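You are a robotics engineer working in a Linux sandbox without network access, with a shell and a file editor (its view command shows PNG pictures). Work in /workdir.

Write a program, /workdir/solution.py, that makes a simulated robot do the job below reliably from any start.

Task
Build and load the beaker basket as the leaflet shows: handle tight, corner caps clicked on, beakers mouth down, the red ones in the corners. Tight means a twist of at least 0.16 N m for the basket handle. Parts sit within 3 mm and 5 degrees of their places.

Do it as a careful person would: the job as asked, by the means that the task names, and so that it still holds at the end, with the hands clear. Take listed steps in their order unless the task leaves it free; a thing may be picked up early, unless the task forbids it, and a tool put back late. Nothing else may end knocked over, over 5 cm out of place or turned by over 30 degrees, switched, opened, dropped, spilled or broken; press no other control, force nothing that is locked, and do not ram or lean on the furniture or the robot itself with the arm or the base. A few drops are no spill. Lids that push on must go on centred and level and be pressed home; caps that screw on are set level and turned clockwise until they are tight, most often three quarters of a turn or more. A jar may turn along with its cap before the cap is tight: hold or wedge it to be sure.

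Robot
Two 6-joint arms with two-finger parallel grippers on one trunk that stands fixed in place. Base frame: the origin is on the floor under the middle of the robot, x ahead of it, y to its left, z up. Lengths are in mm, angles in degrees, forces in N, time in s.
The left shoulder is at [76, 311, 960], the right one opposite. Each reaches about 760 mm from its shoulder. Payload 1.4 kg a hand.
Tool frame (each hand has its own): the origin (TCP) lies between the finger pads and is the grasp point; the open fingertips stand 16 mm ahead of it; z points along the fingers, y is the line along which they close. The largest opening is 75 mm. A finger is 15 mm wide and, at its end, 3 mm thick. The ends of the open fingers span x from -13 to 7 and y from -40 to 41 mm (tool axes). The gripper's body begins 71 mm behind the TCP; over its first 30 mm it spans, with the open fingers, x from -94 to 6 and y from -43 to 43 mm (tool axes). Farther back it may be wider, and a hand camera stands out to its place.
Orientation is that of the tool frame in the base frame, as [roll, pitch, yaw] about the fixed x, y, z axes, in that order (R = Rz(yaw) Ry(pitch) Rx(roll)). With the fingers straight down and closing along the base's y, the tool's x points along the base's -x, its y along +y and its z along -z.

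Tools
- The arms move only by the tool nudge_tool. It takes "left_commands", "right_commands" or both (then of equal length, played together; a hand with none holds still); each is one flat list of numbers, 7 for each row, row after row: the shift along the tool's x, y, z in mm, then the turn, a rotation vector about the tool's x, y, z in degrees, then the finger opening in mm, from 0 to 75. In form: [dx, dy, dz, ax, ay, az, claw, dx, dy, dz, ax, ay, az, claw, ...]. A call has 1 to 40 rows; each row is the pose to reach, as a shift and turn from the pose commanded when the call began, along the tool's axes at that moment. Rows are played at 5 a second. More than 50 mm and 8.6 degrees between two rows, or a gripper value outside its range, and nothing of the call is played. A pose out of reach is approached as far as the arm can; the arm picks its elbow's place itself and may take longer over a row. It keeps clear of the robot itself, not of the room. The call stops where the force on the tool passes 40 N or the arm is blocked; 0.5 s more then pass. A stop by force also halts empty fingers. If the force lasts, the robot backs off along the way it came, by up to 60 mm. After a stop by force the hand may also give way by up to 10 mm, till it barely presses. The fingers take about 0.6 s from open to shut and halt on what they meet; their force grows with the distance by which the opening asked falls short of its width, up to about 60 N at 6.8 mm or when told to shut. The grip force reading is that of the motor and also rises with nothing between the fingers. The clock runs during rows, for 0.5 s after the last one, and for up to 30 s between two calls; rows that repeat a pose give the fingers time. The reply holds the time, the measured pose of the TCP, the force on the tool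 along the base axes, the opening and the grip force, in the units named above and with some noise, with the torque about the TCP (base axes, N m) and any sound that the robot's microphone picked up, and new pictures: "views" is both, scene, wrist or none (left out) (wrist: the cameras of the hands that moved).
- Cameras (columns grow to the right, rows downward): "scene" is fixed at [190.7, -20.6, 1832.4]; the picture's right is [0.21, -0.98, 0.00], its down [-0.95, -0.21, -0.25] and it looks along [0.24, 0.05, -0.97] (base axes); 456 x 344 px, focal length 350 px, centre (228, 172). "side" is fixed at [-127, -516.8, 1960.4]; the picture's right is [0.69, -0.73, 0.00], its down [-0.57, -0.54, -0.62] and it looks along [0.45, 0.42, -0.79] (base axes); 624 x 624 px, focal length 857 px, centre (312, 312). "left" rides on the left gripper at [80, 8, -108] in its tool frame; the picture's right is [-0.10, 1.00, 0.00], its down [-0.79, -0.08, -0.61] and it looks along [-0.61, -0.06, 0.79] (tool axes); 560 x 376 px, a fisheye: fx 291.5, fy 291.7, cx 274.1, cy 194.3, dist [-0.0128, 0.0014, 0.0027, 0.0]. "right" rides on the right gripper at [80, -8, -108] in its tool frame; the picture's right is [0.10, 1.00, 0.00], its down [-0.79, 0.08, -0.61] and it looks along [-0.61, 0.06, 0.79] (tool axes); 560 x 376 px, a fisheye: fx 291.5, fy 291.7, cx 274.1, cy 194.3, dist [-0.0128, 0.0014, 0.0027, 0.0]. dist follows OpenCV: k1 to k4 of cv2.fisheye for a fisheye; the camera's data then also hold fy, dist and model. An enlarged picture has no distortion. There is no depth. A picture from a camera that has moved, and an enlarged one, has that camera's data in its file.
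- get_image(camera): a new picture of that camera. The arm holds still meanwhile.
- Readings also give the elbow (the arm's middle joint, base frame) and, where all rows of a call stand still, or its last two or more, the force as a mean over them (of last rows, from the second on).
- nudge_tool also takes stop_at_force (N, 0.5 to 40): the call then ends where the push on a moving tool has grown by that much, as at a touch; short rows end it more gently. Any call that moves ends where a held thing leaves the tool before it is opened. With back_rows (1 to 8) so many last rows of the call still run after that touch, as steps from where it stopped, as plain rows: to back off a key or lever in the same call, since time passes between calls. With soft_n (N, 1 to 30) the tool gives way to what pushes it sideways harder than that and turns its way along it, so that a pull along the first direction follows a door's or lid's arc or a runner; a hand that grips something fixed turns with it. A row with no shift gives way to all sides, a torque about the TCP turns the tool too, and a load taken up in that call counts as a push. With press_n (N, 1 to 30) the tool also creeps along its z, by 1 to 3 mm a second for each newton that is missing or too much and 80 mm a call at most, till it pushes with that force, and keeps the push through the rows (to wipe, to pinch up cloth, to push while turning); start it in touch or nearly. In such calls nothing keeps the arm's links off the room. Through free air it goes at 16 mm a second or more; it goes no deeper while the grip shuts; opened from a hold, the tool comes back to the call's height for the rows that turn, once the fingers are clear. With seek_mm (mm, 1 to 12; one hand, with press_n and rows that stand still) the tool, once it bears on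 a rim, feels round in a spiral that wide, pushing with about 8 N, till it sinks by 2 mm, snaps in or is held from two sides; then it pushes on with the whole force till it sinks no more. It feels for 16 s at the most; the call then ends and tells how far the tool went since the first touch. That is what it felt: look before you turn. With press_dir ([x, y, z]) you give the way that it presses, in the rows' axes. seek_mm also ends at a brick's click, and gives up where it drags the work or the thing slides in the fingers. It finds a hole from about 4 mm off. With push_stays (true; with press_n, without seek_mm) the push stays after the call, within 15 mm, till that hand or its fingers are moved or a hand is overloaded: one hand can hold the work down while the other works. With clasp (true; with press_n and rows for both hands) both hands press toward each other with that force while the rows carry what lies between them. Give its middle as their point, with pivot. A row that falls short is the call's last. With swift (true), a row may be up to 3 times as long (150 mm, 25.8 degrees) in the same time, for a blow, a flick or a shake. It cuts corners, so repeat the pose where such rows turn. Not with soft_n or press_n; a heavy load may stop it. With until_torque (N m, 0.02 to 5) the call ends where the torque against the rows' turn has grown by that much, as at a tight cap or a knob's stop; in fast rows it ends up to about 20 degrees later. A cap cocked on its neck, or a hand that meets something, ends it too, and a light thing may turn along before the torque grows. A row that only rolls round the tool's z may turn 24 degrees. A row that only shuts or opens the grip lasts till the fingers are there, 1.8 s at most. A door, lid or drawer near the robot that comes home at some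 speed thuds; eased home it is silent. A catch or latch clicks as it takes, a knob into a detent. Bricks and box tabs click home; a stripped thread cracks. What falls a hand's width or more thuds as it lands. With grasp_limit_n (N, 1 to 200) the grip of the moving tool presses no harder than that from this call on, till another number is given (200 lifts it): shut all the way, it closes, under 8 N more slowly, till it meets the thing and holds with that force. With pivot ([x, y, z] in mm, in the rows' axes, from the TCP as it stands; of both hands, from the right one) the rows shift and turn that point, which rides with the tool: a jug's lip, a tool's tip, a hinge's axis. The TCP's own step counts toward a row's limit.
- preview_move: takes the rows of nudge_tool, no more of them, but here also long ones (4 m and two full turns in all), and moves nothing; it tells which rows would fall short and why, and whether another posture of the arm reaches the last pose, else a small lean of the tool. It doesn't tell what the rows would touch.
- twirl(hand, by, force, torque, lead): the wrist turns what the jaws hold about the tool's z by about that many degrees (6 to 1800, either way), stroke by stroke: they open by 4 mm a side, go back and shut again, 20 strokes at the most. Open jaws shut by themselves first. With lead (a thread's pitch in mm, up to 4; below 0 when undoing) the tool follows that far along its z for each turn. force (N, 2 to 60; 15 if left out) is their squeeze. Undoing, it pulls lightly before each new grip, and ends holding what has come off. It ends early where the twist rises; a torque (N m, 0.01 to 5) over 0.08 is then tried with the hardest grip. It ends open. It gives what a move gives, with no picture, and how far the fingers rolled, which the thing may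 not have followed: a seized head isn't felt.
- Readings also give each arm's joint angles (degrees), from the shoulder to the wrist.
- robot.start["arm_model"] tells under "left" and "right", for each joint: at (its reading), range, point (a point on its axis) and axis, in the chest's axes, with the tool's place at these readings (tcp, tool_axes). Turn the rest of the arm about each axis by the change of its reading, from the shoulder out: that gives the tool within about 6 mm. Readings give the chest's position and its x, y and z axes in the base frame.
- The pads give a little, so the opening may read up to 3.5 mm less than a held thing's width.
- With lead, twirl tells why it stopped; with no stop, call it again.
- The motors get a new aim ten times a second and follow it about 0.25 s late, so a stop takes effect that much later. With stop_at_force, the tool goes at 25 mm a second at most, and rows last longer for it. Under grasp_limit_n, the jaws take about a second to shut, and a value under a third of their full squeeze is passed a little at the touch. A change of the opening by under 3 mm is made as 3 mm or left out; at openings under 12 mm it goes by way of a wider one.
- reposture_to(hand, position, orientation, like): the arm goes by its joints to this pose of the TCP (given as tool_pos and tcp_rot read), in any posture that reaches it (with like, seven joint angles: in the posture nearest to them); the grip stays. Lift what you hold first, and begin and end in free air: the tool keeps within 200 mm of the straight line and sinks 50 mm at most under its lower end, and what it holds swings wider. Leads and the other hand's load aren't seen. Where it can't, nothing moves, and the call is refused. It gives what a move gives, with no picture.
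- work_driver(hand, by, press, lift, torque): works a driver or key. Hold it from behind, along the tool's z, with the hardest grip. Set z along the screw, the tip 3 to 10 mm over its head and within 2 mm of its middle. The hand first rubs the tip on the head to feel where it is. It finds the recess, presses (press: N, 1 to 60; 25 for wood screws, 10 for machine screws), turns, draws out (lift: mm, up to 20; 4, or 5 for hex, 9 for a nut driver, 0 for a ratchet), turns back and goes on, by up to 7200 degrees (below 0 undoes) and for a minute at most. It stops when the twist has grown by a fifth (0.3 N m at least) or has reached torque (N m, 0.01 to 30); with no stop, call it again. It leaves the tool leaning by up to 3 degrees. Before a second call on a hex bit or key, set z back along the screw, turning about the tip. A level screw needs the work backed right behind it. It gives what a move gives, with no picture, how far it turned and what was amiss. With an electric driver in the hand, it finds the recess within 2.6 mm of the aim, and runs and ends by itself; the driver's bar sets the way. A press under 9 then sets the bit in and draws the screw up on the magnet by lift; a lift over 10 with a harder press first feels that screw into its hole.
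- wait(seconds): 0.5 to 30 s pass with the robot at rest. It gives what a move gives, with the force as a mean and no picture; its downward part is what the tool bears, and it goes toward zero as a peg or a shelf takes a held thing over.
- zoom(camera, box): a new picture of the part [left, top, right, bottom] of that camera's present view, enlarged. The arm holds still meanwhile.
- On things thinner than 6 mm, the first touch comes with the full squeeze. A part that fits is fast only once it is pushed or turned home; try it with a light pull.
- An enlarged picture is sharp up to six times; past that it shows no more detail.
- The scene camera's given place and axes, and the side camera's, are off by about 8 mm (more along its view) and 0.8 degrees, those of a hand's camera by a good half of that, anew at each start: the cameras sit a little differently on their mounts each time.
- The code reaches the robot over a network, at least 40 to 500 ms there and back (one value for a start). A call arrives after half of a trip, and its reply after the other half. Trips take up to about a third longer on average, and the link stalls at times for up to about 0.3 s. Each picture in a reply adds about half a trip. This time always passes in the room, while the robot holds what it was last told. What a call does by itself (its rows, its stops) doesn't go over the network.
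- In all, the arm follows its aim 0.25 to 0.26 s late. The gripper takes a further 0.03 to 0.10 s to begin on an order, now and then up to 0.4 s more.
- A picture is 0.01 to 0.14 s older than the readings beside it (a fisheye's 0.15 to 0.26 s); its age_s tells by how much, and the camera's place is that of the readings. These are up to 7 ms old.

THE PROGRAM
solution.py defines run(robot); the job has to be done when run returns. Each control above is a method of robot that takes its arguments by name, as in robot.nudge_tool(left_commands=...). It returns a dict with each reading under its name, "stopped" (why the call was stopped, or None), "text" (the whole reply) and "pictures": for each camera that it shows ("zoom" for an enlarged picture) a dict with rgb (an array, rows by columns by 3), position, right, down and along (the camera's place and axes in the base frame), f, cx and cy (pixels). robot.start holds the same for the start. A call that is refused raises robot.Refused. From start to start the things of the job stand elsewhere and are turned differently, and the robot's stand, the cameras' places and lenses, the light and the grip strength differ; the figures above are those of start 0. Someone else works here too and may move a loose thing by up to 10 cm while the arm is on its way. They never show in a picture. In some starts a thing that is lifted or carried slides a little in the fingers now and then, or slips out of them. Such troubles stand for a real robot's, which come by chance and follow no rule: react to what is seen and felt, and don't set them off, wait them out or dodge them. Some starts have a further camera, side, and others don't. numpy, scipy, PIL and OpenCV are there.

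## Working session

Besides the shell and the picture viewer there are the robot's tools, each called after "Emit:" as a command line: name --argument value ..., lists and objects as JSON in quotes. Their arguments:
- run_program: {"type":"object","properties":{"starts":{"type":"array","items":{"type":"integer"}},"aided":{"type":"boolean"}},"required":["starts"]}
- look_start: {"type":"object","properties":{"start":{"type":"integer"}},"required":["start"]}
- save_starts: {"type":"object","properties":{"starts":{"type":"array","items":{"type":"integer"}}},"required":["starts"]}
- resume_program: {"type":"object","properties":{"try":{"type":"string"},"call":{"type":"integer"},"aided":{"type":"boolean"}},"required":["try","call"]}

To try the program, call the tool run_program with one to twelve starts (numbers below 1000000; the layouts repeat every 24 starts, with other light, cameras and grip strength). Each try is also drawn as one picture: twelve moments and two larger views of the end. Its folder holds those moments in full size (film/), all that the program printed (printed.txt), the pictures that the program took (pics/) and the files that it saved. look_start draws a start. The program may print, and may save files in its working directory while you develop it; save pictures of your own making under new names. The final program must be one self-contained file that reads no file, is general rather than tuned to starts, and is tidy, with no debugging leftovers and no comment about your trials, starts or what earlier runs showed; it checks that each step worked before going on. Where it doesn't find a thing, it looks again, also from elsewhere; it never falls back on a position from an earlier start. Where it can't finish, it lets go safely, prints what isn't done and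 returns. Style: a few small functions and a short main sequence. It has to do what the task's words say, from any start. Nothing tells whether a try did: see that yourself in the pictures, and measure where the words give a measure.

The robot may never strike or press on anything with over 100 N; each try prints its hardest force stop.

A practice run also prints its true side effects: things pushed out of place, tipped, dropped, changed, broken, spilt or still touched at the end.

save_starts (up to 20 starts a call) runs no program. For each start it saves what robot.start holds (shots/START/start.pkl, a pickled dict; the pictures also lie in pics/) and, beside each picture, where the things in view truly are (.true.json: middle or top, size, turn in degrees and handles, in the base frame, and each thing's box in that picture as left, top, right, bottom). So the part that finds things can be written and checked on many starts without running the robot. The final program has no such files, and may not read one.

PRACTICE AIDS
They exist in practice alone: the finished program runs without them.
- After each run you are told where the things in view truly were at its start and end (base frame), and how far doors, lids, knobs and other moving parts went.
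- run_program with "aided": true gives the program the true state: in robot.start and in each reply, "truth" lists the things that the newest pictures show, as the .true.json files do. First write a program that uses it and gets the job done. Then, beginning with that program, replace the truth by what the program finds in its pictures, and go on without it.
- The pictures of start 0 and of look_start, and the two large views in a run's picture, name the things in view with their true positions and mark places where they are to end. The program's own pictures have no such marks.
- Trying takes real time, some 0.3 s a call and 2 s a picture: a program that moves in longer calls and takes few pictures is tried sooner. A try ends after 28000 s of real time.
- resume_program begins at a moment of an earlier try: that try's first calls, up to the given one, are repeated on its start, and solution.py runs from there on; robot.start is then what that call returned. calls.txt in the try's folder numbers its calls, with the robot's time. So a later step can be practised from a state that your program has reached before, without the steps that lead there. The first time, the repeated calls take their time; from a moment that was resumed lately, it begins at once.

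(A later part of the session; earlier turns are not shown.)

```bash
cd /workdir && cat src/d_views.py src/e_parts.py
```

```text
# ---------------------------------------------------------------- pictures and edges

HUES = {'red': (.9, -.02), 'yellow': (.16, -1), 'green': (-.62, -.38), 'teal': (-.52, .04), 'blue': (-.48, .54)}
NEUTRAL = (.05, -.08)


def blur(image, sigma):
    return cv2.GaussianBlur(image, (0, 0), sigma)


def sample(image, uv):
    flat = np.ascontiguousarray(uv, 'f4').reshape(-1, 2)
    rows = np.resize(flat, (len(flat) // 1024 + 1, 1024, 2))
    values = cv2.remap(image, rows, None, cv2.INTER_LINEAR, borderMode=cv2.BORDER_REPLICATE)
    return values.ravel()[:len(flat)].reshape(uv.shape[:-1])


class View:
    """An enlarged picture with its camera's pose; screens are parts of the robot that are in the way."""

    def __init__(self, picture):
        u, _, vt = np.linalg.svd(np.array([picture['right'], picture['down'], picture['along']]).T)
        self.told = self.pose = pose(u @ vt, picture['position'])
        self.f, self.middle = picture['f'], np.array([picture['cx'], picture['cy']]) - .5
        self.rgb, self.size = picture['rgb'], np.array(picture['rgb'].shape[1::-1])
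        self.grey = np.log(blur(self.rgb.astype('f4'), .8) + 12).mean(2)
        self.screens, self.masks = [], {}

    @property
    def eye(self):
        return self.pose[:3, 3]

    @property
    def near(self):
        return self.eye[2] < 280

    @property
    def detail(self):
        """About how many pixels a millimetre on the table takes."""
        return self.f / max(1.2 * self.eye[2], 140)

    def scale(self, P):
        return self.f / np.maximum((P - self.eye) @ self.pose[:3, 2], 1)

    def px(self, P):
        return (P - self.eye) @ self.pose[:3, :2] * self.scale(P)[..., None] + self.middle

    def frames(self, P):
        uv = self.px(P)
        return ((uv > 3) & (uv < self.size - 4)).all(-1) & (self.scale(P) < self.f / 30)

    def shows(self, P, things=()):
        seen = self.frames(P)
        for thing in [*self.screens, *things]:
            seen[seen] = ~thing.hides(P[seen], self.eye)
        return seen

    def cover(self, things, margin=0):
        """The pixels that these things take up."""
        image = np.zeros(self.grey.shape, 'u1')
        for thing in things:
            for hull in thing.hulls:
                uv = np.clip(self.px(apply(thing.pose, hull)), -9999, 9999)
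                cv2.fillConvexPoly(image, cv2.convexHull(uv.round().astype('i4')), 1)
        return cv2.dilate(image, np.ones((2 * margin + 1,) * 2)) > 0

    def mask(self, kind):
        """How much each pixel looks like a part of this colour, from 0 to 1."""
        if kind not in self.masks and kind == 'black':
            span = int(80 * self.detail)
            self.masks[kind] = np.clip(.1 + cv2.blur(self.grey, (span, span)) - self.grey, 0, 1)
        elif kind not in self.masks:
            log = np.log(blur(self.rgb.astype('f4'), .8) + 12)
            tint = log[..., ::2] - log[..., 1:2]
            some = tint[::5, ::5]
            u, v = (tint - np.median(np.vstack([some[norm(some - NEUTRAL) < .35], NEUTRAL]), 0)).transpose(2, 0, 1)
            a, b = np.array(HUES[kind]) / np.dot(HUES[kind], HUES[kind])
            along, across = a * u + b * v, np.abs(a * v - b * u)
            self.masks[kind] = np.clip(1.35 * along - 3 * np.maximum(across - .15, 0) - .15, 0, 1).astype('f4')
        return self.masks[kind]


def find_edges(view, image, P, normal, signed, reach, contrast):
    """Looks along picture normals for the nearest rise: (points, ways across, distances in mm, weights)."""
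    scale = view.scale(P)
    step, t = np.maximum(reach * scale / 8, 1)[:, None], np.arange(-10., 11)
    uv = view.px(P)[:, None] + (step * t)[..., None] * normal[:, None]
    beside = normal[:, None, ::-1] * (1, -1)
    profile = sample(image, np.array([uv - beside, uv, uv + beside])).mean(0)
    rise = (profile[:, 2:] - profile[:, :-2]) / 2
    rise = np.where(np.reshape(signed, (-1, 1)), rise, np.abs(rise))
    a, b, c, t = rise[:, :-2], rise[:, 1:-1], rise[:, 2:], t[2:-2]
    near = (step * t / np.maximum(reach * scale, 2)[:, None]) ** 2
    weight = np.clip(b / contrast, 0, 1) * ((b >= a) & (b > c) & (near < 1.1))
    at = np.arange(len(P)), (weight * np.exp(-near)).argmax(1)
    found = t[at[1]] + np.clip(.5 * (a - c)[at] / np.minimum((a - 2 * b + c)[at], -1e-9), -.5, .5)
    way = normal @ view.pose[:3, :2].T
    ray = P - view.eye
    way -= np.outer((way * ray).sum(1) * scale / view.f, view.pose[:3, 2])
    return np.c_[P, way, found * step[:, 0] / scale, weight[at], np.maximum(.25, .6 / scale)]


def fit(T, centre, edges_at, reaches, spread):
    """Moves pose T onto the edges that edges_at(T, reach) finds, held back by the spread of its first guess.

    Gives the pose, its information matrix, and how well each edge point agrees.
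    """
    first, prior = T, np.diag(1 / np.square(np.asarray(spread, float))) if np.ndim(spread) == 1 else spread
    for reach in reaches:
        found = edges_at(T, reach)
        P, way, miss, weight, noise = found[:, :3], found[:, 3:6], *found[:, 6:9].T
        J = np.c_[way, np.radians(np.cross(P - centre, way))]
        moved, x = offset(T, first, centre), np.zeros(6)
        for share in (.6, .35, .2, .15):
            W = weight / (1 + ((miss - J @ x) / np.maximum(share * reach, 1.5 * noise)) ** 2) ** 2 / (4 * noise) ** 2
            known = J.T @ (J * W[:, None])
            x = np.linalg.solve(known + prior, J.T @ (W * miss) - prior @ moved)
        T = nudged(T, x, centre)
    return T, known, np.minimum(2 * weight, 1) * np.exp(-((miss - J @ x) / (2.5 * noise)) ** 2)


# ---------------------------------------------------------------- the basket in a picture

def basket_edges():
    """Rows of point, way along the edge, way to its brighter side, and whether that side is sure."""
    def rows(P, along, bright, sure):
        return np.c_[P, np.broadcast_to(along, P.shape), np.broadcast_to(bright, P.shape), np.full(len(P), sure)]

    def line(x, z, bright, sure):
        return rows(np.linspace((x, -82, z), (x, 82, z), 30), Y, bright, sure)

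    def circle(centre, r, count):
        return rows(centre + r * ring(count), np.cross(Z, ring(count)), -ring(count), 0)

    holes = np.array([(i, j, 0) for i in np.arange(-6.5, 7) for j in np.arange(-6.5, 7) if np.hypot(i, j) > 1.7])
    quarter = np.vstack([rows(holes * PITCH + (3.4, 0, FLOOR), Y, X, 1), line(WALL, RIM, X, 0), line(WALL + 4, RIM, -X, 0),
                         line(WALL, FLOOR, -X, 1), line(WALL + 4, 2, X, 1), circle((POST, POST, RIM), 9.3, 20),
                         circle((POST, POST, PEG), 3.7, 10), circle((0, 0, BOSS), 14, 5)])
    return np.vstack([np.c_[(quarter[:, :9].reshape(-1, 3) @ turn(2, a).T).reshape(-1, 9), quarter[:, 9]]
                      for a in (0, 90, 180, 270)])


BASKET_EDGES = basket_edges()


def basket_finder(view, basket, things):
    """A function that looks for the basket's edges in the view, for the basket at a pose near its known one."""
    P, along, bright = [apply(basket.pose, BASKET_EDGES[:, :3] + way) for way in (0, BASKET_EDGES[:, 3:6], BASKET_EDGES[:, 6:9])]
    signed = (BASKET_EDGES[:, 9] > 0) | (((P - view.eye) * (bright - P)).sum(1) > 0)
    normal = unit(view.px(along) - view.px(P))[:, ::-1] * (1, -1)
    normal *= np.sign(((view.px(bright) - view.px(P)) * normal).sum(1))[:, None]
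    seen = view.shows(P, [basket, *things])

    def edges_at(T, reach):
        return find_edges(view, view.grey, apply(T, BASKET_EDGES[seen, :3]), normal[seen], signed[seen], reach, .08)
    return edges_at


def match_basket(view, reaches, spread, basket=Thing('basket'), things=()):
    """Corrects the view's pose by the basket's edges; gives the information gained and the edges' agreement."""
    T, known, agree = fit(basket.pose, np.zeros(3), basket_finder(view, basket, things), reaches, spread)
    view.pose = basket.pose @ inv(T) @ view.pose
    return known, agree if len(agree) >= 30 else np.zeros(1)


def locate_basket(views, T, things):
    """The basket's pose on the table from a guess within a few millimetres, and how well its edges agree."""
    finders = [basket_finder(view, Thing('basket', T), things) for view in views]
    T, _, agree = fit(T, T[:3, 3], lambda *at: np.vstack([finder(*at) for finder in finders]), (3, 2, 1.5), [9, 9, .01, .01, .01, 6])
    return T, agree.sum() / (len(agree) + 20)


def basket_guesses(views, T, reach):
    """The likeliest poses of a basket that has been pushed from pose T by up to reach."""
    edges = np.vstack([BASKET_EDGES[(np.abs(BASKET_EDGES[:, :2]).max(1) < WALL - 1)][::11],
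                       BASKET_EDGES[(np.abs(BASKET_EDGES[:, :2]).max(1) > WALL - 1)][::5]])
    grid = np.mgrid[-reach:reach + 1:3, -reach:reach + 1:3, 0:1].reshape(3, -1).T
    poses, scores = T @ pose(turn(2, np.arange(-24, 25, 2))[:, None], grid), []
    for some in poses:
        sides = [apply(some, edges[:, :3] + way * edges[:, 6:9]) for way in (1.7, -1.7)]
        rise = np.array([sample(view.grey, view.px(sides[0])) - sample(view.grey, view.px(sides[1])) for view in views])
        scores.append(np.where(edges[:, 9] > 0, rise, np.abs(rise)).clip(-.25, .25).sum((0, 2)))
    return poses.reshape(-1, 4, 4)[np.argsort(-np.ravel(scores))[:25]]


def hole_lattice(view, half):
    """The floor's holes: their places on the floor plane as the view has it, and their rows and columns."""
    grid = np.stack([*np.mgrid[-half:half, -half:half], np.full((2 * half, 2 * half), FLOOR)], -1)
    flat = sample(view.grey, view.px(grid))
    dark = blur(flat, 5) - blur(flat, 2.2)
    spots = grid[(dark == cv2.dilate(dark, np.ones((7, 7)))) & (dark > .03)].astype(float)
    spots = spots[view.shows(spots)][:, :2]
    if len(spots) < 30:
        return spots[:0], spots[:0]
    arms = spots[cKDTree(spots).query(spots, 5)[1][:, 1:]] - spots[:, None]
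    order = np.argsort((np.degrees(np.arctan2(arms[..., 1], arms[..., 0])) + 45) % 360, 1)
    a, b, c, d = np.take_along_axis(arms, order[..., None], 1).transpose(1, 0, 2)
    even = (norm(a + c) < 2.5) & (norm(b + d) < 2.5) & (np.abs(np.log(norm(np.array([a, b])) / PITCH)) < .35).all(0)
    seeds = np.flatnonzero(even & (np.abs((unit(a) * unit(b)).sum(1)) < .35))
    crowd = (norm(spots[seeds, None] - spots[seeds]) < 40).sum(1)
    best = spots[:0], spots[:0]
    for i in seeds[np.argsort(-crowd)[:24:3]]:
        H = inv(np.r_[np.c_[(a - c)[i] / 2, (b - d)[i] / 2, spots[i]], [Z]])
        for radius in (1, 2, 3, 4, 6, 9, 13):
            cells = cv2.perspectiveTransform(spots[None], H)[0]
            on = (np.abs(cells - cells.round()).max(1) < .2) & (np.abs(cells.round()).max(1) <= radius)
            H = cv2.findHomography(spots[on], cells[on].round())[0] if on.sum() > 6 else None
            if H is None:
                break
        on[on] = (norm(cells[on, None] - cells[on]) < 1.6).sum(1) > 3
        if H is not None and on.sum() > len(best[0]):
            best = spots[on], cells[on].round()
    return best


def find_basket(view, tilt, half=160):
    """Sets the pose of a view of the empty basket from a rough guess; gives what match_basket gives, or None."""
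    spots, cells = hole_lattice(view, half)
    if len(spots) < 25:
        return None
    rays = unit(np.c_[spots, np.full(len(spots), FLOOR)] - view.eye)
    across = np.vstack([unit(np.cross(rays, Y)), unit(np.cross(rays, np.cross(rays, Y)))])
    holes = np.tile(np.c_[cells * PITCH, np.full(len(cells), FLOOR - 1)], (2, 1))

    def holes_at(T, reach):
        P = apply(T, holes)
        return np.c_[P, across, ((view.eye - P) * across).sum(1), np.ones(len(P)), np.full(len(P), .25)]

    guess = pose(p=np.r_[(spots - cells * PITCH).mean(0), 0])
    spread = [50, 50, 50, tilt, tilt, 20]
    lattice = inv(fit(guess, np.r_[spots.mean(0), 0], holes_at, (60, 20, 8, 5), spread)[0]) @ view.pose
    counts = [{k: (np.abs(column - k) < 7).mean() for k in np.arange(-6.5, 7)} for column in cells.T]
    rows, columns = [[k for k in count if count[k] > max(count.values()) - .15] for count in counts]
    trials = []
    for i in rows:
        for j in columns:
            view.pose = shifted(lattice, (-i * PITCH, -j * PITCH, 0))
            agree = match_basket(view, (3, 2), spread)[1]
            trials.append(((agree - .35).sum(), view.pose))
    view.pose = max(trials, key=lambda trial: trial[0])[1]
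    known, agree = match_basket(view, (3, 2, 1.5, 1), spread)
    return (known, agree) if agree.mean() > .5 and len(agree) > 200 else None


# ---------------------------------------------------------------- the parts in pictures

def outline(thing, view):
    """Points of the thing's outline in a view, with the picture normals that point inward."""
    found, rims = [], []
    for hull in thing.hulls:
        P = apply(thing.pose, hull)
        if view.scale(P).max() > view.f / 20:
            return np.zeros((0, 3)), np.zeros((0, 2))
        P = P[cv2.convexHull(view.px(P).astype('f4'), returnPoints=False)[:, 0]]
        uv, after = view.px(P), np.roll(P, -1, 0)
        inward = unit(np.roll(uv, -1, 0) - uv)[:, ::-1] * (-1, 1)
        length = np.r_[0, np.cumsum(norm(np.cross(after - P, unit(P - view.eye))))]
        at = np.interp(np.arange(.5, length[-1], 1.5 if thing.height < 30 else 3), length, np.arange(len(length)))
        edge = at.astype(int)
        found.append((P[edge] + (after - P)[edge] * (at - edge)[:, None], inward[edge]))
        rims.append((inward, (uv * inward).sum(1)))
    P, inward = map(np.vstack, zip(*found))
    beyond = view.px(P) - inward
    free = np.all([(beyond @ normal.T - level).min(1) < 0 for normal, level in rims], 0)
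    return P[free], inward[free]


def top_rim(thing, view):
    """Points round the flat top of a round part, with their picture normals."""
    P = apply(thing.pose, thing.hulls[-1][40:])[::1 if thing.height > 30 else 2]
    uv = view.px(P)
    return P, unit(np.roll(uv, 1, 0) - np.roll(uv, -1, 0))[:, ::-1] * (-1, 1)


def refit(thing, views, others, reaches, spread):
    """Moves the thing onto its outline in the views; gives the share of the outline that agrees, and its length.

    The share of a hidden thing is a half. From close by a flat top mirrors the room and loses its hue, so its rim is found by brightness.
    """
    def edges_at(T, reach):
        thing.pose, found = T, [np.zeros((0, 9))]
        for view in views:
            P, inward = outline(thing, view)
            parts = [(view.mask(thing.kind), P, inward, True)]
            if thing.round and thing.kind != 'black' and T[2, 2] > .9 and view.near:
                below = apply(inv(T), P)[:, 2] < thing.height - 1.5
                parts = [(view.mask(thing.kind), P[below], inward[below], True), (view.grey, *top_rim(thing, view), False)]
            for image, P, normal, signed in parts:
                seen = view.shows(P, [other for other in others if other.may_hide(thing, view.eye)])
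                if seen.any():
                    found.append(find_edges(view, image, P[seen], normal[seen], signed, reach, .1))
                    found[-1][:, 8] = np.maximum(found[-1][:, 8], .4 if view.near else .8)
        return np.vstack(found)

    thing.pose, _, agree = fit(thing.pose, thing.centre, edges_at, reaches, spread)
    return (agree.sum() + 2.5) / (len(agree) + 5), len(agree)


def resting_spread(thing, shift):
    """How far a thing that rests on the table may be from its guess, as an information matrix."""
    level = turn(2, np.degrees(np.arctan2(thing.pose[1, 0], thing.pose[0, 0])))
    tilts = (1, 1) if thing.round and abs(thing.pose[2, 2]) > .9 else (4, 4) if thing.round else (10, 1)
    axes = np.kron(np.eye(2), level)
    return axes @ np.diag(1 / np.square([shift, shift, 1.2 if thing.round else 3, *tilts, shift])) @ axes.T


def resting_poses(kind, fallen):
    """The ways in which a thing may rest with its middle over the origin."""
    yaws = np.arange(0, 360, 10)
    if kind in ('yellow', 'teal'):
        yaws = np.arange(-90, 90, 3)
        ways = [turn(2, yaws) @ turn(0, roll) for roll in (0, 15, -15, 32, -32) + (90, -90, 60, -60) * fallen]
    elif kind == 'black':
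        ways = [turn(2, yaws) @ turn(1, 88)] + [turn(2, [0])] * fallen
    else:
        ways = [turn(2, [0])] + [turn(2, yaws) @ turn(1, 90 if kind == 'green' else 95), turn(0, [180])] * fallen
    thing = Thing(kind)
    for R in ways:
        T = pose(R, -R @ thing.centre)
        yield shifted(T, Z * (4 * (not thing.round) - apply(T[0], np.vstack(thing.hulls))[:, 2].min()))


def likeness(kind, views, others):
    """A function that tells how well points in space match the kind's colour in all views that have them."""
    images = []
    for view in views:
        if kind == 'black':
            mask, hidden = blur(view.mask(kind), view.detail * 3), view.cover(view.screens, 2)
        else:
            mask = cv2.dilate(view.mask(kind), np.ones((3, 3)))
            hidden = view.cover([*view.screens, *others]) & (mask < .3) | view.cover([o for o in others if o.kind == kind], 2)
        for colour in HUES:
            hidden |= (view.mask(colour) > .4) & (colour != kind)
        images.append((view, np.where(hidden, 0, mask).astype('f4'), (~hidden).astype('f4')))

    def rate(P):
        total, count = np.zeros(P.shape[:-1]), np.full(P.shape[:-1], .5)
        for view, mask, free in images:
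            uv, framed = view.px(P), view.frames(P)
            total += sample(mask, uv) * framed
            count += sample(free, uv) * framed
        return total / count
    return rate


def guesses(kind, rate, basket, fallen):
    """Resting poses all over the table and in the basket, the likeliest first."""
    model = Thing(kind)
    skin, ends = model.skin(), np.vstack(model.hulls)[::5 if model.round else 1]
    rim = ends - 4 * unit(ends - model.centre)
    shell = ends + 8 * unit((ends - model.centre) * (1, 1, .1))
    shell = shell[model.distance(shell) > 4]
    grid = np.mgrid[-205:300 if fallen else 250:3, -325:440 if fallen else 340:3, 0:1].reshape(3, -1).T
    grid[np.abs(apply(inv(basket.pose), grid)).max(1) < WALL, 2] = FLOOR
    poses = []
    for T in resting_poses(kind, fallen):
        value = rate(grid + apply(T[0], model.centre))
        places = grid[np.argsort(-value)[:min((value > .12).sum(), 4000 if kind == 'black' else 800)]]
        few = [P[np.linspace(1, len(P) - 2, 4).astype(int)] for P in (skin, shell)]
        value = np.array([rate(places[:, None] + P) @ np.repeat([1, -.5], 4) for P in apply(T, np.vstack(few))]).T
        place, way = np.unravel_index(np.argsort(-value, None)[:700], value.shape)
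        poses.append(shifted(T[way], places[place]))
    T = np.concatenate(poses)
    value = np.array([1, .6, -.8]) @ [rate(apply(T, P)).mean(1) for P in (skin, rim, shell)]
    return T[np.argsort(-value)[:(value > .2).sum()]]


def search(kind, views, others, fallen=False):
    """The likeliest thing of a kind that the views show apart from the others, the basket first, or None."""
    rate, tried, best = likeness(kind, views, others), [], (.38, None)
    for T in guesses(kind, rate, others[0], fallen):
        thing = Thing(kind, T)
        if any(norm(thing.points() - before).mean() < 8 for before in tried) or any(overlap(thing, o) for o in others):
            continue
        tried.append(thing.points())
        share, length = refit(thing, views, others, (8, 5, 3, 3), resting_spread(thing, 10))
        likely = rate(apply(thing.pose, thing.skin())).mean()
        if share > best[0] and length > 20 and likely > .2 and not any(overlap(thing, other) for other in others):
            best = share, thing
        if len(tried) >= (2 if best[0] > .75 else 5 if best[0] > .55 else 10):
            break
    return best[1]


def overlap(thing, other):
    """Whether a good part of the thing lies in the other."""
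    if norm(thing.centre - other.centre) > 200:
        return False
    slack = 4 if not other.round and other.kind == thing.kind else 0
    return (other.distance(apply(thing.pose, thing.skin())) < slack).mean() > .15
```

```bash
cd /workdir && cat src/f_arm.py
```

```text
# ---------------------------------------------------------------- an arm

LIMITS = np.array([(-140, 165), (-80, 110), (24, 168), (-84, 84), (8, 172), (-113, 113)], float)
STIFFNESS = np.radians([80, 80, 80, 12, 10, 10]) * 1000
SAG = np.array([0, 1.7, .7, 2.5, 2, 2]) / 1000
PAD = np.array([-1, 0, 9.])
PARK = np.array([-40, 6, 98, 74, 90, -40.])
MODEL_USUAL = np.r_[np.zeros(18), .2, .05]
MODEL_SPREAD = np.r_[[2] * 6, 3, 3, 7, [.4] * 3, 20, 20, 15, .4, .4, 1.5, .1, .05]
FINGER = np.array([(16, 3), (10, 3.4), (4, 4), (-4, 4.8), (-13, 6), (-23, 8.5), (-34, 13), (-46, 20), (-58, 25), (-71, 25)])


def finger_back(z):
    return -7 - .85 * (16 - z)


def hand_shape(opening, T):
    slices = [box(z0, z1, (6 - finger_back(z0)) / 2, thick / 2, (6 + finger_back(z0)) / 2, side * (opening + thick) / 2)
              for (z1, _), (z0, thick) in zip(FINGER, FINGER[1:]) for side in (-1, 1)]
    return Thing('hand', T, slices + [box(-101, -71, 50, 47, -44), box(-190, -101, 32, 32, -44)])


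def hand_balls(opening):
    """Balls (x, y, z, radius) that fill the fingers, the gripper and its camera."""
    balls = [(x, side * (opening + thick) / 2, z - 1.5, thick / 2) for z, thick in FINGER[:-1] for side in (-1, 1)
             for x in np.linspace(6 - thick / 2, finger_back(z) + thick / 2, 5)]
    balls += [(x, y, -86, 17) for x in (-79, -56, -32, -9) for y in (-33, -11, 11, 33)]
    balls += [(-44, 0, z, 34) for z in (-115, -145, -175)] + [(x, 0, -122, 9) for x in (5, 25, 45, 65)]
    return np.array(balls + [(86, y, -118, 19) for y in (-7, 7)], float)


def rod(a, b, half):
    z = unit(b - a)
    y = unit(np.cross(z, X + Y))
    return Thing('link', pose(np.c_[np.cross(y, z), y, z], a), [box(-half, norm(b - a) + half, half, half)])


class Arm:
    """Moves in joint space with its friction made up for, and learns where its hand truly is."""

    def __init__(self, robot, side):
        self.robot, self.side, self.sign = robot, side, 1 if side == 'right' else -1
        self.lens = robot.start['pictures'][side]
        self.foot = np.r_[robot.start['arm_model'][side]['point'][0][:2], robot.start['chest position'][2]]
        self.base, self.model, self.fix, self.sightings = pose(p=self.foot), MODEL_USUAL.copy(), np.eye(4), []
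        self.friction = np.array([[.45, 1.3, .8, .9, .8, .8], [.45, 1.5, 1, 1.2, .8, .8]])
        self.q, self.slack, self.claw, self.held, self.sounds = None, np.zeros(6), 75, None, ''
        self.read(robot.start)
        self.mount = inv(self.nominal(self.q)) @ View(self.lens).told
        self.reset(PARK)

    def nominal(self, q):
        return shifted(links(q, self.sign)[0], self.foot)

    def read(self, reply):
        """Takes the joint angles from a reply, sharpened by the places of tool and elbow."""
        q = np.array(reply[self.side + '_joint angles'])[JOINTS]
        T, points, axes = links(q, self.sign)
        upper = np.cross(axes, points[2] - points) * np.c_[[1, 1, 0, 0, 0, 0]]
        J = np.radians(np.c_[np.cross(axes, T[:3, 3] - points), upper])
        miss = np.r_[reply[self.side + '_tool_pos'] - T[:3, 3], reply[self.side + '_elbow'] - points[2]]
        q += np.linalg.solve(J @ J.T + 9 * np.eye(6), J @ (miss - np.tile(self.foot, 2)))
        if self.q is not None:
            self.slack = np.clip(self.slack + (self.q - q) / .25, -1, 1)
        self.q, self.width, self.reply = q, reply[self.side + '_gripper_width'], reply

    def errors(self, q, slack, model):
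        """How far the joints truly stand from their readings: offsets, play and sag."""
        T, points, axes = links(q, self.sign)
        middle = T[..., None, :3, 3] + (T[..., :3, :3] @ (-40, 0, -85))[..., None, :]
        lever = np.cross(middle - points, axes)[..., 2]
        return model[:6] + np.r_[model[18], [model[19]] * 5] * slack + SAG * lever

    def stand(self, model):
        return nudged(self.base, model[12:18], np.zeros(3))

    def camera(self, q, slack, model):
        T = links(q + self.errors(q, slack, model), self.sign)[0]
        return self.stand(model) @ T @ self.mount @ pose(rot(model[9:12]), model[6:9])

    def chain(self, q):
        """True tool pose, joint points and joint axes at joint readings q."""
        T, points, axes = links(q + self.errors(q, self.slack, self.model), self.sign)
        stand = self.fix @ self.stand(self.model)
        return stand @ T, apply(stand, points), axes @ stand[:3, :3].T

    @property
    def tool(self):
        return self.chain(self.q)[0]

    def solve(self, T):
        q = solve_links(inv(self.fix @ self.stand(self.model)) @ T, self.sign)
        return q - self.errors(q - self.model[:6], self.slack, self.model)

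    def jacobian(self, q, point):
        """Shift of a point of the hand (mm) and turn (degrees) for a degree of each joint."""
        _, points, axes = self.chain(q)
        return np.c_[np.radians(np.cross(axes, point - points)), axes].T

    def bodies(self):
        T, points, _ = self.chain(self.q)
        return [hand_shape(self.width, T)] + [rod(a, b, 36) for a, b in zip(points[1:4], points[2:5])]

    def learn(self, view, known):
        """Fits joint errors, camera mount and base to all sightings of the basket."""
        doubt = inv(known + 1e-6 * np.eye(6)) + np.diag(np.square([.4, .4, .4, .1, .1, .1]))
        self.sightings.append((self.q, self.slack, view.pose, np.linalg.cholesky(inv(doubt)).T))
        q, slack, seen, white = map(np.array, zip(*self.sightings))

        def misses(model):
            D = seen @ inv(self.camera(q, slack, model))
            return (white @ np.c_[D[:, :3, 3], rotvec(D[:, :3, :3])][..., None])[..., 0]

        for _ in range(3):
            miss = misses(self.model)
            weight = np.repeat(1 / (1 + (norm(miss) / 6) ** 2 * (len(q) > 5)), 6)
            J = np.array([(miss - misses(self.model + .01 * e)).ravel() * 100 for e in np.eye(20)])
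            self.model += np.linalg.solve(J * weight @ J.T + np.diag(MODEL_SPREAD ** -2.),
                                          J @ (weight * miss.ravel()) + (MODEL_USUAL - self.model) / MODEL_SPREAD ** 2)
        self.fix = view.pose @ inv(self.camera(self.q, self.slack, self.model))

    def picture(self, points):
        """An enlarged picture from the hand's camera that spans these points as far as it can."""
        C = self.fix @ self.camera(self.q, self.slack, self.model)
        Q = apply(inv(C), points)
        angle = np.minimum(np.arctan2(norm(Q[:, :2]), Q[:, 2]), .75)
        uv = (self.lens['cx'], self.lens['cy']) + self.lens['f'] * angle[:, None] * unit(Q[:, :2])
        view = zoom(self.robot, self.side, uv)
        view.pose, view.screens = C, [hand_shape(self.width, self.tool)]
        return view

    def reset(self, q):
        """Makes q the commanded posture, whatever was commanded before."""
        T = self.nominal(q)
        angles = Rotation.from_matrix(T[:3, :3]).as_euler('xyz', degrees=True)
        try:
            self.read(self.robot.reposture_to(hand=self.side, position=T[:3, 3].tolist(), orientation=angles.tolist(),
                                              like=np.insert(q, 2, 0).tolist()))
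            self.sent = np.array(q)
        except self.robot.Refused:
            self.sent = self.q

    def send(self, commands, **options):
        """Plays joint commands, five a second."""
        commands, rows = np.vstack([self.sent, commands]), []
        commands[1:] = np.clip(commands[1:], LIMITS[:, 0] - (3, 3, 7, 3, 3, 3), LIMITS[:, 1] + 3)
        T = self.nominal(commands)
        D = inv(T[:-1]) @ T[1:]
        for a, b, parts in zip(commands, commands[1:], np.maximum(norm(D[:, :3, 3]) / 44, norm(rotvec(D[:, :3, :3])) / 7.8)):
            rows += list(np.linspace(a, b, int(parts) + 2)[1:])
        for part in np.array_split(rows, (len(rows) - 1) // 40 + 1):
            D = inv(self.nominal(self.sent)) @ self.nominal(part)
            steps = np.c_[D[:, :3, 3], rotvec(D[:, :3, :3]), np.full(len(D), self.claw)]
            reply = self.robot.nudge_tool(**{self.side + '_commands': steps.ravel().tolist()}, **options)
            self.read(reply)
            self.sent = part[-1]
            self.sounds += reply.get('heard', '')
            if reply['stopped'] or 'out of reach' in reply['text']:
                self.reset(self.q)
                raise Trouble(reply['stopped'] or 'a pose was out of reach')

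    def drag(self, steps):
        """What the commands have to lead by for the joints to move by these steps."""
        return np.sign(steps) * np.where(steps > 0, *self.friction)

    def lead(self, q, force, point=PAD):
        """What the commands have to lead by for a point of the tool to push with a force."""
        return np.degrees(force @ self.jacobian(q, apply(self.chain(q)[0], point))[:3]) / STIFFNESS

    def glide(self, path, pace=1., force=None, **options):
        """Follows joint waypoints from where the arm stands, pushing with a force on the way."""
        path = np.vstack([self.q, path])
        shift = norm(np.diff(self.nominal(path)[:, :3, 3], axis=0))
        length = np.r_[0, np.cumsum(np.maximum(np.abs(np.diff(path, axis=0)).max(1) / 6, shift / 36) + 1e-6)]
        share = np.linspace(0, 1, int(1.2 * length[-1] / pace) + 4)
        share -= .13 * np.sin(2 * np.pi * share)
        rows = np.array([np.interp(share * length[-1], length, joint) for joint in path.T]).T
        drag = self.drag(np.diff(rows, axis=0)) * (np.ptp(path, axis=0) > .08)
        commands = rows[1:] + drag + (0 if force is None else np.array([self.lead(q, force) for q in rows[1:]]))
        self.send([*commands, commands[-1], rows[-1]], **options)
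        if pace == 1:
            for j in np.flatnonzero(np.abs(rows[-1] - rows[-4]) > 1):
                way = int(drag[-1, j] < 0)
                lag = np.clip((rows[-1] - self.q)[j] * np.sign(drag[-1, j]), -.6, .6)
                self.friction[way, j] = np.clip(self.friction[way, j] + .25 * lag, .1, 3)

    def line(self, goals, pace=1., **options):
        """Takes the tool straight to a pose, or through several."""
        stops = [self.tool, *np.reshape(goals, (-1, 4, 4))]
        path = self.solve(np.array([nudged(A, t * offset(B, A, A[:3, 3]), A[:3, 3])
                                    for A, B in zip(stops, stops[1:]) for t in np.linspace(.2, 1, 5)]))
        if reachable(path[-1]) < -2:
            raise Trouble('a place is out of reach')
        self.glide(path[reachable(path) > -6], pace, **options)

    def align(self, goal, point, within, yaw=0., level=3.):
        """Brings the tool to a pose till a point that it carries is within so many mm of its place, seen from above.

        The last millimetres are left to the wrist, and the height to the shoulder: their steps are the finest.
        """
        weights, spare = np.array([1, 1, .4, .3, .3, .3 + yaw]), np.zeros(6)
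        for attempt in range(9):
            here = apply(self.tool @ inv(goal), point)
            miss, leeway = offset(goal, self.tool, here), within * (1 + attempt / 10)
            if norm(miss[:2]) < leeway and abs(miss[5]) * yaw < leeway and abs(miss[2]) < level and norm(miss[3:5]) < 1.8:
                return
            if norm(miss[:2]) > 6 or abs(miss[2]) > 9 or norm(miss[3:5]) > 1.8:
                self.line(goal, .5)
                if norm(miss[:3]) > 10 and norm(apply(self.tool @ inv(goal), point) - here) < 1.5:
                    raise Trouble('something is in the way of the hand')
                continue
            J = self.jacobian(self.q, here) * (0, abs(miss[2]) > level - .4, 0, 1, 1, 1)
            step = np.linalg.lstsq(J * weights[:, None], miss * weights)[0]
            ask, before = (step + spare * (spare * step > 0)) * (np.abs(step) > .1), self.q
            self.glide(self.q + ask, .5)
            spare = np.clip(ask - (self.q - before), -.4, .4) * (np.abs(self.q - before) < .15)

    def push(self, force, point, sweep=np.zeros((3, 3))):
        """Pushes with a point of the tool, adds these side forces one after the other, and eases off."""
        onward = np.linalg.solve(self.jacobian(self.q, apply(self.tool, point)), np.r_[unit(force), 0, 0, 0])
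        lead = self.lead(self.q, force, point) + self.drag(onward) * np.minimum(np.abs(onward) / .04, 1) * (0, 1, 0, 0, 0, 0)
        ramp = np.linspace(0, 1, int(norm(force) / 4) + 3)[1:, None]
        ease = np.linspace(1, 0, int(norm(force) / 10) + 2)[1:, None]
        self.send(self.q + np.vstack([ramp * lead, [lead + self.lead(self.q, side, point) for side in sweep], ease * lead]))

    def rise(self, height):
        """Takes the fingers straight up to a height, or as far as they get; what they hold may hang 35 mm lower."""
        low = self.tool[2, 3]
        if self.held:
            low = min(low, apply(self.tool @ self.held[0], np.vstack(self.held[1].hulls))[:, 2].min() + 35)
        goals = shifted(self.tool, np.linspace(0, height - low, 9)[1:, None] * Z)
        goals = goals[reachable(self.solve(goals)) > -1]
        if height > low + 5 and len(goals):
            self.line(goals[-1], .6)

    def holds(self):
        return self.held is not None and self.width > 1.5

    def grip(self, opening, limit=200):
        self.claw = opening
        self.send([self.sent] * 2, grasp_limit_n=limit)

    def clearance(self, q, opening, things, load=None, table=True):
        """Least room between the arm in postures q and the table or the things; load is (pose in hand, thing)."""
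        T, points, _ = self.chain(np.atleast_2d(q))
        balls = hand_balls(opening)
        if load:
            skin = apply(load[0], np.vstack([load[1].skin(), np.vstack(load[1].hulls)[::5 if load[1].round else 1]]))
            balls = np.vstack([balls, np.c_[skin, np.zeros(len(skin))]])
        P = np.concatenate([apply(T, balls[:, :3]), points[:, 3:5], points[:, 2:4].mean(1, keepdims=True)], 1)
        radius = np.broadcast_to(np.r_[balls[:, 3], 40, 40, 40], P.shape[:2])
        room = P[..., 2] - radius if table else np.full(radius.shape, 25.)
        for thing in things:
            corners = thing.points()
            near = ((P > corners.min(0) - 65) & (P < corners.max(0) + 65)).all(-1) & (P[..., 2] - radius < corners[:, 2].max() + 25)
            room[near] = np.minimum(room[near], thing.distance(P[near]) - radius[near])
        return np.minimum(room.min(1), 25)

    def travel(self, goal, things):
        """Goes to a posture, as high over the things as it takes; away from both ends it keeps more room."""
        self.fix, trials = np.eye(4), []
        heights = self.chain(np.array([self.q, goal]))[0][:, 2, 3]
        for height in (0, 130, 170, 210, 250, 300):
            a, b = np.maximum(height - heights, 0)[:, None] / 7.5 * (0, -1, 0, 1, 0, 0) + (self.q, goal)
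            path = np.clip(np.vstack([np.linspace(self.q, a, 5), np.linspace(a, b, 30), np.linspace(b, goal, 5)]), *LIMITS.T)
            room = self.clearance(path, max(self.width, 0), things, self.held)
            gone = np.r_[0, np.cumsum(norm(np.diff(self.nominal(path)[:, :3, 3], axis=0)))] / 5
            need = np.minimum(np.minimum(room[0] + gone, room[-1] + gone[-1] - gone), 22) - 2
            trials.append(((room - need).min(), room, path))
            if trials[-1][0] >= 0:
                break
        _, room, path = max(trials, key=lambda trial: trial[0])
        if room.min() < min(room[0], room[-1], 7) - 2:
            raise Trouble('no free way')
        self.glide(path)


def reachable(q):
    """Degrees that the postures keep from the joints' limits; below 0 where they are beyond."""
    return np.minimum(q - LIMITS[:, 0], LIMITS[:, 1] - q).min(-1)


def zoom(robot, camera, uv):
    size = np.array(robot.start['pictures'][camera]['rgb'].shape[1::-1])
    low = np.clip(uv.min(0) - 6, 0, size - 50)
    high = np.clip(uv.max(0) + 6, low + 50, size)
    return View(robot.zoom(camera=camera, box=[int(v) for v in (*low, *high)])['pictures']['zoom'])
```

```bash
cd /workdir && cat src/g_plan.py src/h_cell.py
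```

```text
# ---------------------------------------------------------------- choosing a grip

LIFT, KNOB = 62, 95
WIDTHS = {'yellow': 4, 'teal': 4, 'red': 40, 'blue': 40, 'green': 20, 'black': 31}


def grips(kind):
    """Tool poses in a thing's frame, closing along its y, and what each costs. The handle's socket is a last resort."""
    if kind in ('yellow', 'teal'):
        ways = [((x, 0, z), aim(0, range(-20, 61, 5)), abs(x) / 25 + (z - 42) / 3) for x in (0, -15, 15, -48, 48) for z in (42, 46)]
    elif kind == 'black':
        ways = [((0, 0, KNOB), aim(0, range(-95, 96, 5)), 0)]
        ways += [((0, 0, 8), turn(0, skew) @ aim(0, np.r_[-140:-85:5, 90:145:5]), 20 + abs(skew) / 15) for skew in (0, -15, 15)]
    else:
        ways = [((0, 0, z), aim(0, range(-70, 71, 5)), .7 * k) for k, z in enumerate([12.5] if kind == 'green' else [58, 63])]
    return (np.concatenate([pose(R, point - R @ PAD) for point, R, _ in ways]),
            np.concatenate([np.full(len(R), cost) for _, R, cost in ways]))


def stances(thing):
    """The poses that the thing may be taken to have, by its symmetry; a leaning divider rights itself in the grip."""
    T, up = thing.pose, thing.pose[:3, 2]
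    if thing.round and abs(up[2]) > .8:
        R = turn(2, np.arange(0, 360, 10)) @ turn(0, 0 if up[2] > 0 else 180)
        return pose(R, thing.centre - R @ Z * thing.height / 2)
    if thing.round:
        side = unit(np.cross(Z, up))
        return pose(np.c_[np.cross(side, up), side, up], T[:3, 3]) @ pose(turn(2, np.add.outer([0, 180], [0, -8, 8, -18, 18]).ravel()))
    roll = np.degrees(np.arcsin(T[2, 1]))
    R = turn(0, -roll * (np.array([0, .4, .8]) if abs(roll) > 12 else np.ones(1)))
    return (T @ pose(R, 43 * (Z - R @ Z)) @ pose(turn(2, [[0], [180]]))).reshape(-1, 4, 4)


def rising(T):
    """The way out for a thing in this pose."""
    return np.where(T[..., 2:3, 2] > .8, T[..., :3, 2], Z)


class Approach:
    """How one arm best takes or leaves a thing, for each of its grips: cost, the thing's stance and the opening."""

    def __init__(self, arm, thing, others, leaving, allowed):
        self.arm, self.thing = arm, thing
        grip, self.stances = grips(thing.kind)[0], stances(thing)
        T, up = self.stances[:, None] @ grip, rising(self.stances)[:, None]
        q, high = arm.solve(T), arm.solve(shifted(T, LIFT * up))
        margin = np.minimum(reachable(q), reachable(high))
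        tilt = np.degrees(np.arccos(-T[..., 2, 2].clip(-1, 1)))
        cost = (tilt / 40) ** 2 + 4 / np.maximum(margin + 2, 2) + (q[..., 5] / 110) ** 2 + ((q[..., 4] - 90) / 70) ** 2
        cost += (np.maximum(72 - q[..., 2], 0) / (14 if leaving else 22)) ** 2
        cost += thing.round * (T[..., 2, 1] / .15) ** 2
        able = (margin > 1) & (tilt < 72) & (q[..., 0] > -35) & (q[..., 0] < 75) & allowed
        able &= cost <= np.sort(np.where(able, cost, 99), 0)[min(11, len(cost) - 1)]
        room, opening = np.full(cost.shape, -9.), np.zeros(cost.shape)
        for gap in (5,) if leaving else (10, 6.5, 4, 2.5):
            wide = WIDTHS[thing.kind] + 2 * gap
            todo = able & (room < gap)
            if todo.any():
                stages = [(0, wide), (.2, wide), (.5, wide)] + [(up, WIDTHS[thing.kind] - 2) for up in (.1, .35, .65)]
                free = np.min([arm.clearance(q[todo] + (high - q)[todo] * up, span, others, table=False) for up, span in stages], 0)
                if not leaving:
                    free = np.minimum(free, 1.3 * arm.clearance(q[todo], wide, [thing], table=False))
                free[arm.clearance(q[todo], wide, []) < 1.5] = -9
                opening[todo] = np.where(free > room[todo], wide, opening[todo])
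                room[todo] = np.maximum(free, room[todo])
        cost = np.where(room > -1.5, cost + 12 / np.maximum(room + 1, 1) + 10 * np.maximum(.5 - room, 0), np.inf)
        self.stance = cost.argmin(0)
        best = self.stance, np.arange(len(grip))
        self.cost, self.opening, self.room = cost[best], opening[best], room[best]


class Move:
    """One arm's best way of taking a thing from where it is to a place."""

    def __init__(self, take, leave):
        self.arm, self.thing, self.place = take.arm, take.thing, leave.thing
        poses, cost = grips(self.thing.kind)
        total = cost + take.cost + leave.cost
        k = total.argmin()
        self.cost, self.grip, self.opening = total[k], poses[k], take.opening[k]
        self.start, self.turn = take.stances[take.stance[k]], inv(self.place.pose) @ leave.stances[leave.stance[k]]
        self.rooms = take.room[k], leave.room[k]

    @property
    def end(self):
        return self.place.pose @ self.turn

    def reverse(self):
        """Makes the place that the thing came from its goal."""
        self.place, self.turn = Thing(self.thing.kind, self.start), np.eye(4)


def best_move(takes, leaves):
    return min((Move(take, leave) for take in takes for leave in leaves if take.arm is leave.arm), key=lambda move: move.cost)


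# ---------------------------------------------------------------- the work cell

def around(centre, half, height=0):
    return np.array([(a * half, b * half, z) for a, b in CORNERS + SIDES for z in (0, height)]) + centre


class Cell:
    """The two arms, the fixed cameras and what is known of the things on the table."""

    def __init__(self, robot):
        self.robot, self.rng = robot, np.random.default_rng(0)
        self.arms = [Arm(robot, 'right'), Arm(robot, 'left')]
        self.cameras, self.loose, self.built, self.tight = {}, [], [], False
        self.basket, self.places = Thing('basket'), leaflet_places()

    def things(self, but=None):
        return [thing for thing in [self.basket, LEAFLET] + self.built + self.loose if thing is not but]

    def part_at(self, place):
        return next((thing for thing in self.built if norm(thing.centre - place.centre) < 15), None)

    def undone(self):
        """The places that still need work, in their order."""
        return [place for place in self.places if not self.part_at(place) or place.kind == 'black' and not self.tight]

    def book(self, thing, place):
        """Counts a loose thing as built in if it sits in this place; a cap has to click as well."""
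        if sits(thing, place) and place.kind != 'green':
            self.loose.remove(thing)
            self.built.append(thing)

    def within_basket(self, thing):
        return np.abs(apply(inv(self.basket.pose), thing.centre)[:2]).max() < POST + 5

    def park(self, but=None):
        for arm in self.arms:
            if arm is not but and np.abs(arm.q - PARK).max() > 5:
                arm.travel(PARK, self.things())

    def fixed_view(self, camera, points, to_basket=None):
        whole = View(self.robot.start['pictures'][camera])
        to_basket = self.cameras[camera] if to_basket is None else to_basket
        whole.pose = to_basket @ whole.told
        view = zoom(self.robot, camera, whole.px(points))
        view.pose = to_basket @ view.told
        view.screens = [body for arm in self.arms for body in arm.bodies() if self.cameras]
        return view

    def register(self, camera, to_basket, half):
        """Finds the basket from a fixed camera; the first that sees it gives the arms their first guess."""
        view = self.fixed_view(camera, around(0, half), to_basket)
        if not find_basket(view, 1, half + 50):
            return False
        view = self.fixed_view(camera, around(0, 115, RIM), view.pose @ inv(view.told))
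        match_basket(view, (3, 2, 1.5, 1), [20, 20, 20, 1, 1, 1])
        self.cameras[camera] = to_basket = view.pose @ inv(view.told)
        if len(self.cameras) == 1:
            R = turn(2, rotvec(to_basket[:3, :3])[2])
            for arm in self.arms:
                arm.base = pose(R, R @ (arm.foot - inv(to_basket)[:3, 3]))
        return True

    def register_cameras(self):
        areas = [((480, 0), 250)] + [((x, y), 160) for x in (480, 380, 600) for y in (0, -170, 170)]
        for camera in [name for name in ('scene', 'side') if name in self.robot.start['pictures']]:
            guesses = [(T, half) for T in self.cameras.values() for half in (150, 220)]
            for to_basket, half in guesses or [(pose(p=-np.r_[middle, TABLE_GUESS]), half) for middle, half in areas]:
                if self.register(camera, to_basket, half):
                    break
        if not self.cameras:
            raise Trouble('the basket was not found')

    def vantages(self, arm, target, low, high, tilts=(0, 45), count=600):
        """Postures, well over the things, from which the hand's camera has the target in view."""
        draw = self.rng.uniform
        R = aim(draw(-100, 100, count), draw(*tilts, count), draw(-20, 20, count))
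        ray = unit(np.c_[draw(-.3, .3, count), draw(-.45, -.1, count), np.ones(count)])
        ray = (R @ arm.mount[:3, :3] @ ray[..., None])[..., 0]
        eye = target + ray * (draw(low, high, count) / np.minimum(ray[:, 2], -.01))[:, None]
        T = pose(R, eye - R @ arm.mount[:3, 3])
        q = arm.solve(T)
        q = q[(reachable(q) > 3) & (ray[:, 2] < -.55) & (T[:, 2, 3] > 150) & (T[:, 0, 3] < 70) & (q[:, 1] > 5)
              & (q[:, 0] > -30) & (q[:, 0] < 60) & (np.abs(q[:, 4] - 90) < 50)]
        return q[arm.clearance(q, 75, self.things()) > 20] if len(q) else q

    def calibrate(self, arm):
        """Shows the basket to the hand's camera in postures that differ as much as they can."""
        self.park(but=arm)
        choice = self.vantages(arm, np.zeros(3), 190, 290, count=3000)
        tour = [np.median(choice, 0)]
        for _ in range(12):
            tour.append(choice[np.min([norm((choice - q) / choice.std(0)) for q in tour], 0).argmax()])
        first, spare = tour[1:8], tour[8:]
        for q in [choice[norm(choice - tour[0]).argmin()]] + sorted(first, key=lambda q: q[5]) + spare:
            arm.travel(q, self.things())
            view = arm.picture(around(0, 105 if arm.sightings else 125, RIM))
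            found = find_basket(view, 6)
            if found:
                arm.learn(view, found[0])
            if len(arm.sightings) >= 8:
                return
        raise Trouble(f'the {arm.side} hand could not get its bearings')

    def overview(self, arm, target, half=170):
        """A wide picture of a part of the table from a hand's camera."""
        self.park(but=arm)
        choice = self.vantages(arm, np.r_[target, 0], 290, 380, tilts=(-25, 5))
        if not len(choice):
            return []
        arm.travel(choice[norm((choice - choice.mean(0)) / (choice.std(0) + 1)).argmin()], self.things())
        return [self.hand_view(arm, around(np.r_[target, 0], half, 60))]

    def table_views(self, *strips):
        return [self.fixed_view(camera, around((15, y, 0), 215, 70)) for camera in self.cameras for y in strips]

    def missing(self, kind):
        return COUNTS[kind] - sum(thing.kind == kind for thing in self.loose + self.built)

    def seek(self, views, fallen):
        for kind in COUNTS:
            while self.missing(kind) > 0 and (thing := search(kind, views, self.things(), fallen)):
                self.loose.append(thing)
        for thing in self.loose:
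            refit(thing, views, self.things(thing), (4, 3), resting_spread(thing, 10))

    def check_place(self, views, place):
        """Looks whether a part stands in the place that was worked on last."""
        thing = Thing(place.kind, place.pose)
        if not self.part_at(place) and refit(thing, views, self.things(), (4, 3, 2), resting_spread(thing, 3))[0] > .55:
            self.loose.append(thing)
            self.book(thing, place)

    def survey(self):
        """Finds all loose things anew, looking from more places while some are missing."""
        views = []
        self.follow_basket()
        for targets in ([(30, -210), (30, 210)], [(-130, -60), (130, 60)], [(130, -130), (-100, 230), (0, -1)]):
            for target in targets:
                views += self.overview(self.arms[int(target[1] > 0)], target)
            self.park()
            self.loose, seen = [], views + self.table_views(-150, 160)
            self.check_place(seen, self.undone()[0])
            for fallen in (False, True):
                self.seek(seen + self.table_views(*[280] * fallen), fallen)
                if not any(self.missing(kind) for kind in COUNTS):
                    return

    def inspect(self):
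        """Looks at the beakers in the basket; those that don't sit well count as loose again."""
        self.park()
        views = self.follow_basket()
        views = self.overview(self.arms[0], self.basket.pose[:2, 3], 125) + views
        for place in self.places:
            thing = self.part_at(place)
            if thing and place.kind in ('red', 'blue'):
                share, length = refit(thing, views, self.things(thing), (5, 3, 2, 1.5), resting_spread(thing, 3))
                if length > 20 and (share < .3 or not sits(thing, place)):
                    self.built.remove(thing)
                    self.loose.append(thing)

    def follow_basket(self):
        """Moves the basket, with all that is in it, to where the fixed cameras have it; gives their views."""
        was = self.basket.pose
        views = [self.fixed_view(camera, around(was[:3, 3], 118, 85)) for camera in self.cameras]
        outside = self.loose + [arm.held[1] for arm in self.arms if arm.held]

        def trial(T, views):
            return locate_basket(views, T, outside + [Thing(thing.kind, T @ inv(was) @ thing.pose) for thing in self.built])

        T, share = trial(was, views)
        for doubt, reach in ((.65, 18), (.4, 108)):
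            if share < doubt:
                wide = [self.fixed_view(camera, around(was[:3, 3], 220, 85)) for camera in self.cameras] if reach > 50 else views
                found = max((trial(guess, wide) for guess in basket_guesses(wide, was, reach)), key=lambda found: found[1])
                if found[1] > max(share + .1, .5):
                    T, share = found
        push = T @ inv(was)
        if share > .4 and norm(apply(push, self.basket.points()) - self.basket.points()).max() > .8:
            for thing in [self.basket] + self.built + self.places:
                thing.pose = push @ thing.pose
        return views

    def hand_view(self, arm, points):
        """A picture from the hand's camera, set right by as much of the basket as it shows."""
        view = arm.picture(points)
        guess, others = view.pose, self.built + self.loose + ([arm.held[1]] if arm.held else [])
        known, agree = match_basket(view, (4, 2.5, 1.5), [1.5, 1.5, 1.5, .25, .25, .25], self.basket, others)
        if agree.sum() > 60 and agree.mean() > .45 or agree.sum() > 25 and agree.mean() > .55:
            arm.learn(view, known)
        else:
            view.pose = guess
        view.screens = [hand_shape(arm.width, arm.tool)]
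        return view

    def close_views(self, arm, thing):
        points = thing.centre + (thing.points() - thing.centre) * (1 + 25 / thing.radius)
        views = self.follow_basket()
        if not self.within_basket(thing):
            views = [self.fixed_view(camera, points) for camera in self.cameras]
        return [self.hand_view(arm, np.vstack([points, around(thing.centre * (1, 1, 0), 45)]))] + views

    def approaches(self, thing, moved, leaving=False, partners=None, more=()):
        """Each arm's approach to a thing, with the grips that also serve at the other end of the move."""
        others = [*self.things(moved), *more] + [RACK] * thing.round
        allowed = [np.isfinite(partner.cost) for partner in partners] if partners else [True, True]
        return [Approach(arm, thing, others, leaving, some) for arm, some in zip(self.arms, allowed)]

    def free_spots(self, thing, count):
        """The thing at rest in places on the table that have room around them."""
        others, ways, spots = self.things(thing) + [RACK], next(resting_poses(thing.kind, False)), []
        for _ in range(100 * count):
            spot = Thing(thing.kind, shifted(self.rng.permutation(ways)[0], np.r_[self.rng.uniform(*TABLE), 0]))
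            skin = apply(spot.pose, spot.skin())
            if (np.clip(skin[:, :2], *TABLE) == skin[:, :2]).all():
                spots.append((min(other.distance(skin).min() for other in others), spot))
        spots = sorted(spots, key=lambda spot: -min(spot[0], 28))[:count]
        return [spot for room, spot in spots if room > 10]

    def relays(self, thing, place):
        """Moves of a thing to spots on the table, each with what it costs to get on to the place that way."""
        takes, leaves = self.approaches(thing, thing), self.approaches(place, thing, True)
        for spot in self.free_spots(thing, 50 if thing.kind == 'black' else 10):
            move = best_move(takes, self.approaches(spot, thing, True, takes))
            if np.isfinite(move.cost):
                onward = best_move(self.approaches(spot, thing, False, leaves), leaves).cost
                move.cost = 4 + .5 * move.cost + min(onward, 60 + spot.centre[0] / 10)
                yield move

    def early_moves(self):
        """Moves that fetch a cap from behind the basket before the dividers and the handle bar the way."""
        for cap in self.loose:
            if cap.kind == 'green' and cap.centre[0] > POST:
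                now, later = [min(take.cost.min() for take in self.approaches(cap, cap, more=more)) for more in ([], self.places[:5])]
                if later > max(now + 2, 6):
                    return list(self.relays(cap, self.places[5]))
        return []

    def plan(self, place):
        """The best way to bring a loose thing to a place, or else a move that makes the work easier."""
        things = [thing for thing in self.loose if thing.kind == place.kind]
        things = [thing for thing in things if self.within_basket(thing)] or things
        if not things:
            raise Trouble(f'no {NAMES[place.kind]} was found')
        moves = self.early_moves()
        if not moves:
            takes = [take for thing in things for take in self.approaches(thing, thing)]
            moves = [best_move(takes, self.approaches(place, things[0] if len(things) == 1 else None, True))]
            if moves[0].cost > EASY and place.round:
                moves += self.relays(min(takes, key=lambda take: take.cost.min()).thing, place)
        move = min(moves, key=lambda move: move.cost)
        if not np.isfinite(move.cost):
            raise Trouble(f'no way to bring a {NAMES[place.kind]} to its place')
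        return move


def sits(thing, place):
    """Whether a part is in its place, as far as the pictures can tell; they show heights less well."""
    slack = 2.2 if place.kind in ('red', 'blue') else 4
    return norm((thing.centre - place.centre) * (1, 1, .4)) < slack and thing.pose[2, 2] > np.cos(np.radians(4))


def leaflet_places():
    """Where the parts belong, in the leaflet's order; of a kind the far ones come first."""
    places = [Thing('yellow', pose(p=(0, side * SLOT, FLOOR))) for side in (1, -1)]
    places += [Thing('teal', pose(turn(2, 90), (side * SLOT, 0, FLOOR))) for side in (1, -1)]
    places += [Thing('black', pose(p=BOSS * Z))] + [Thing('green', pose(p=(a * POST, b * POST, RIM))) for a, b in CORNERS]
    cells = sorted(CORNERS + SIDES, key=lambda cell: (-cell[0], cell[1]))
    return places + [Thing('red' if a and b else 'blue', pose(p=(a * CELL, b * CELL, FLOOR))) for a, b in cells]


TABLE_GUESS, TABLE, EASY = 745, ((-175, -280), (90, 290)), 12
COUNTS = {'red': 4, 'blue': 4, 'yellow': 2, 'teal': 2, 'green': 4, 'black': 1}
NAMES = {'red': 'red beaker', 'blue': 'blue beaker', 'yellow': 'yellow divider', 'teal': 'teal divider',
         'green': 'corner cap', 'black': 'handle'}
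```

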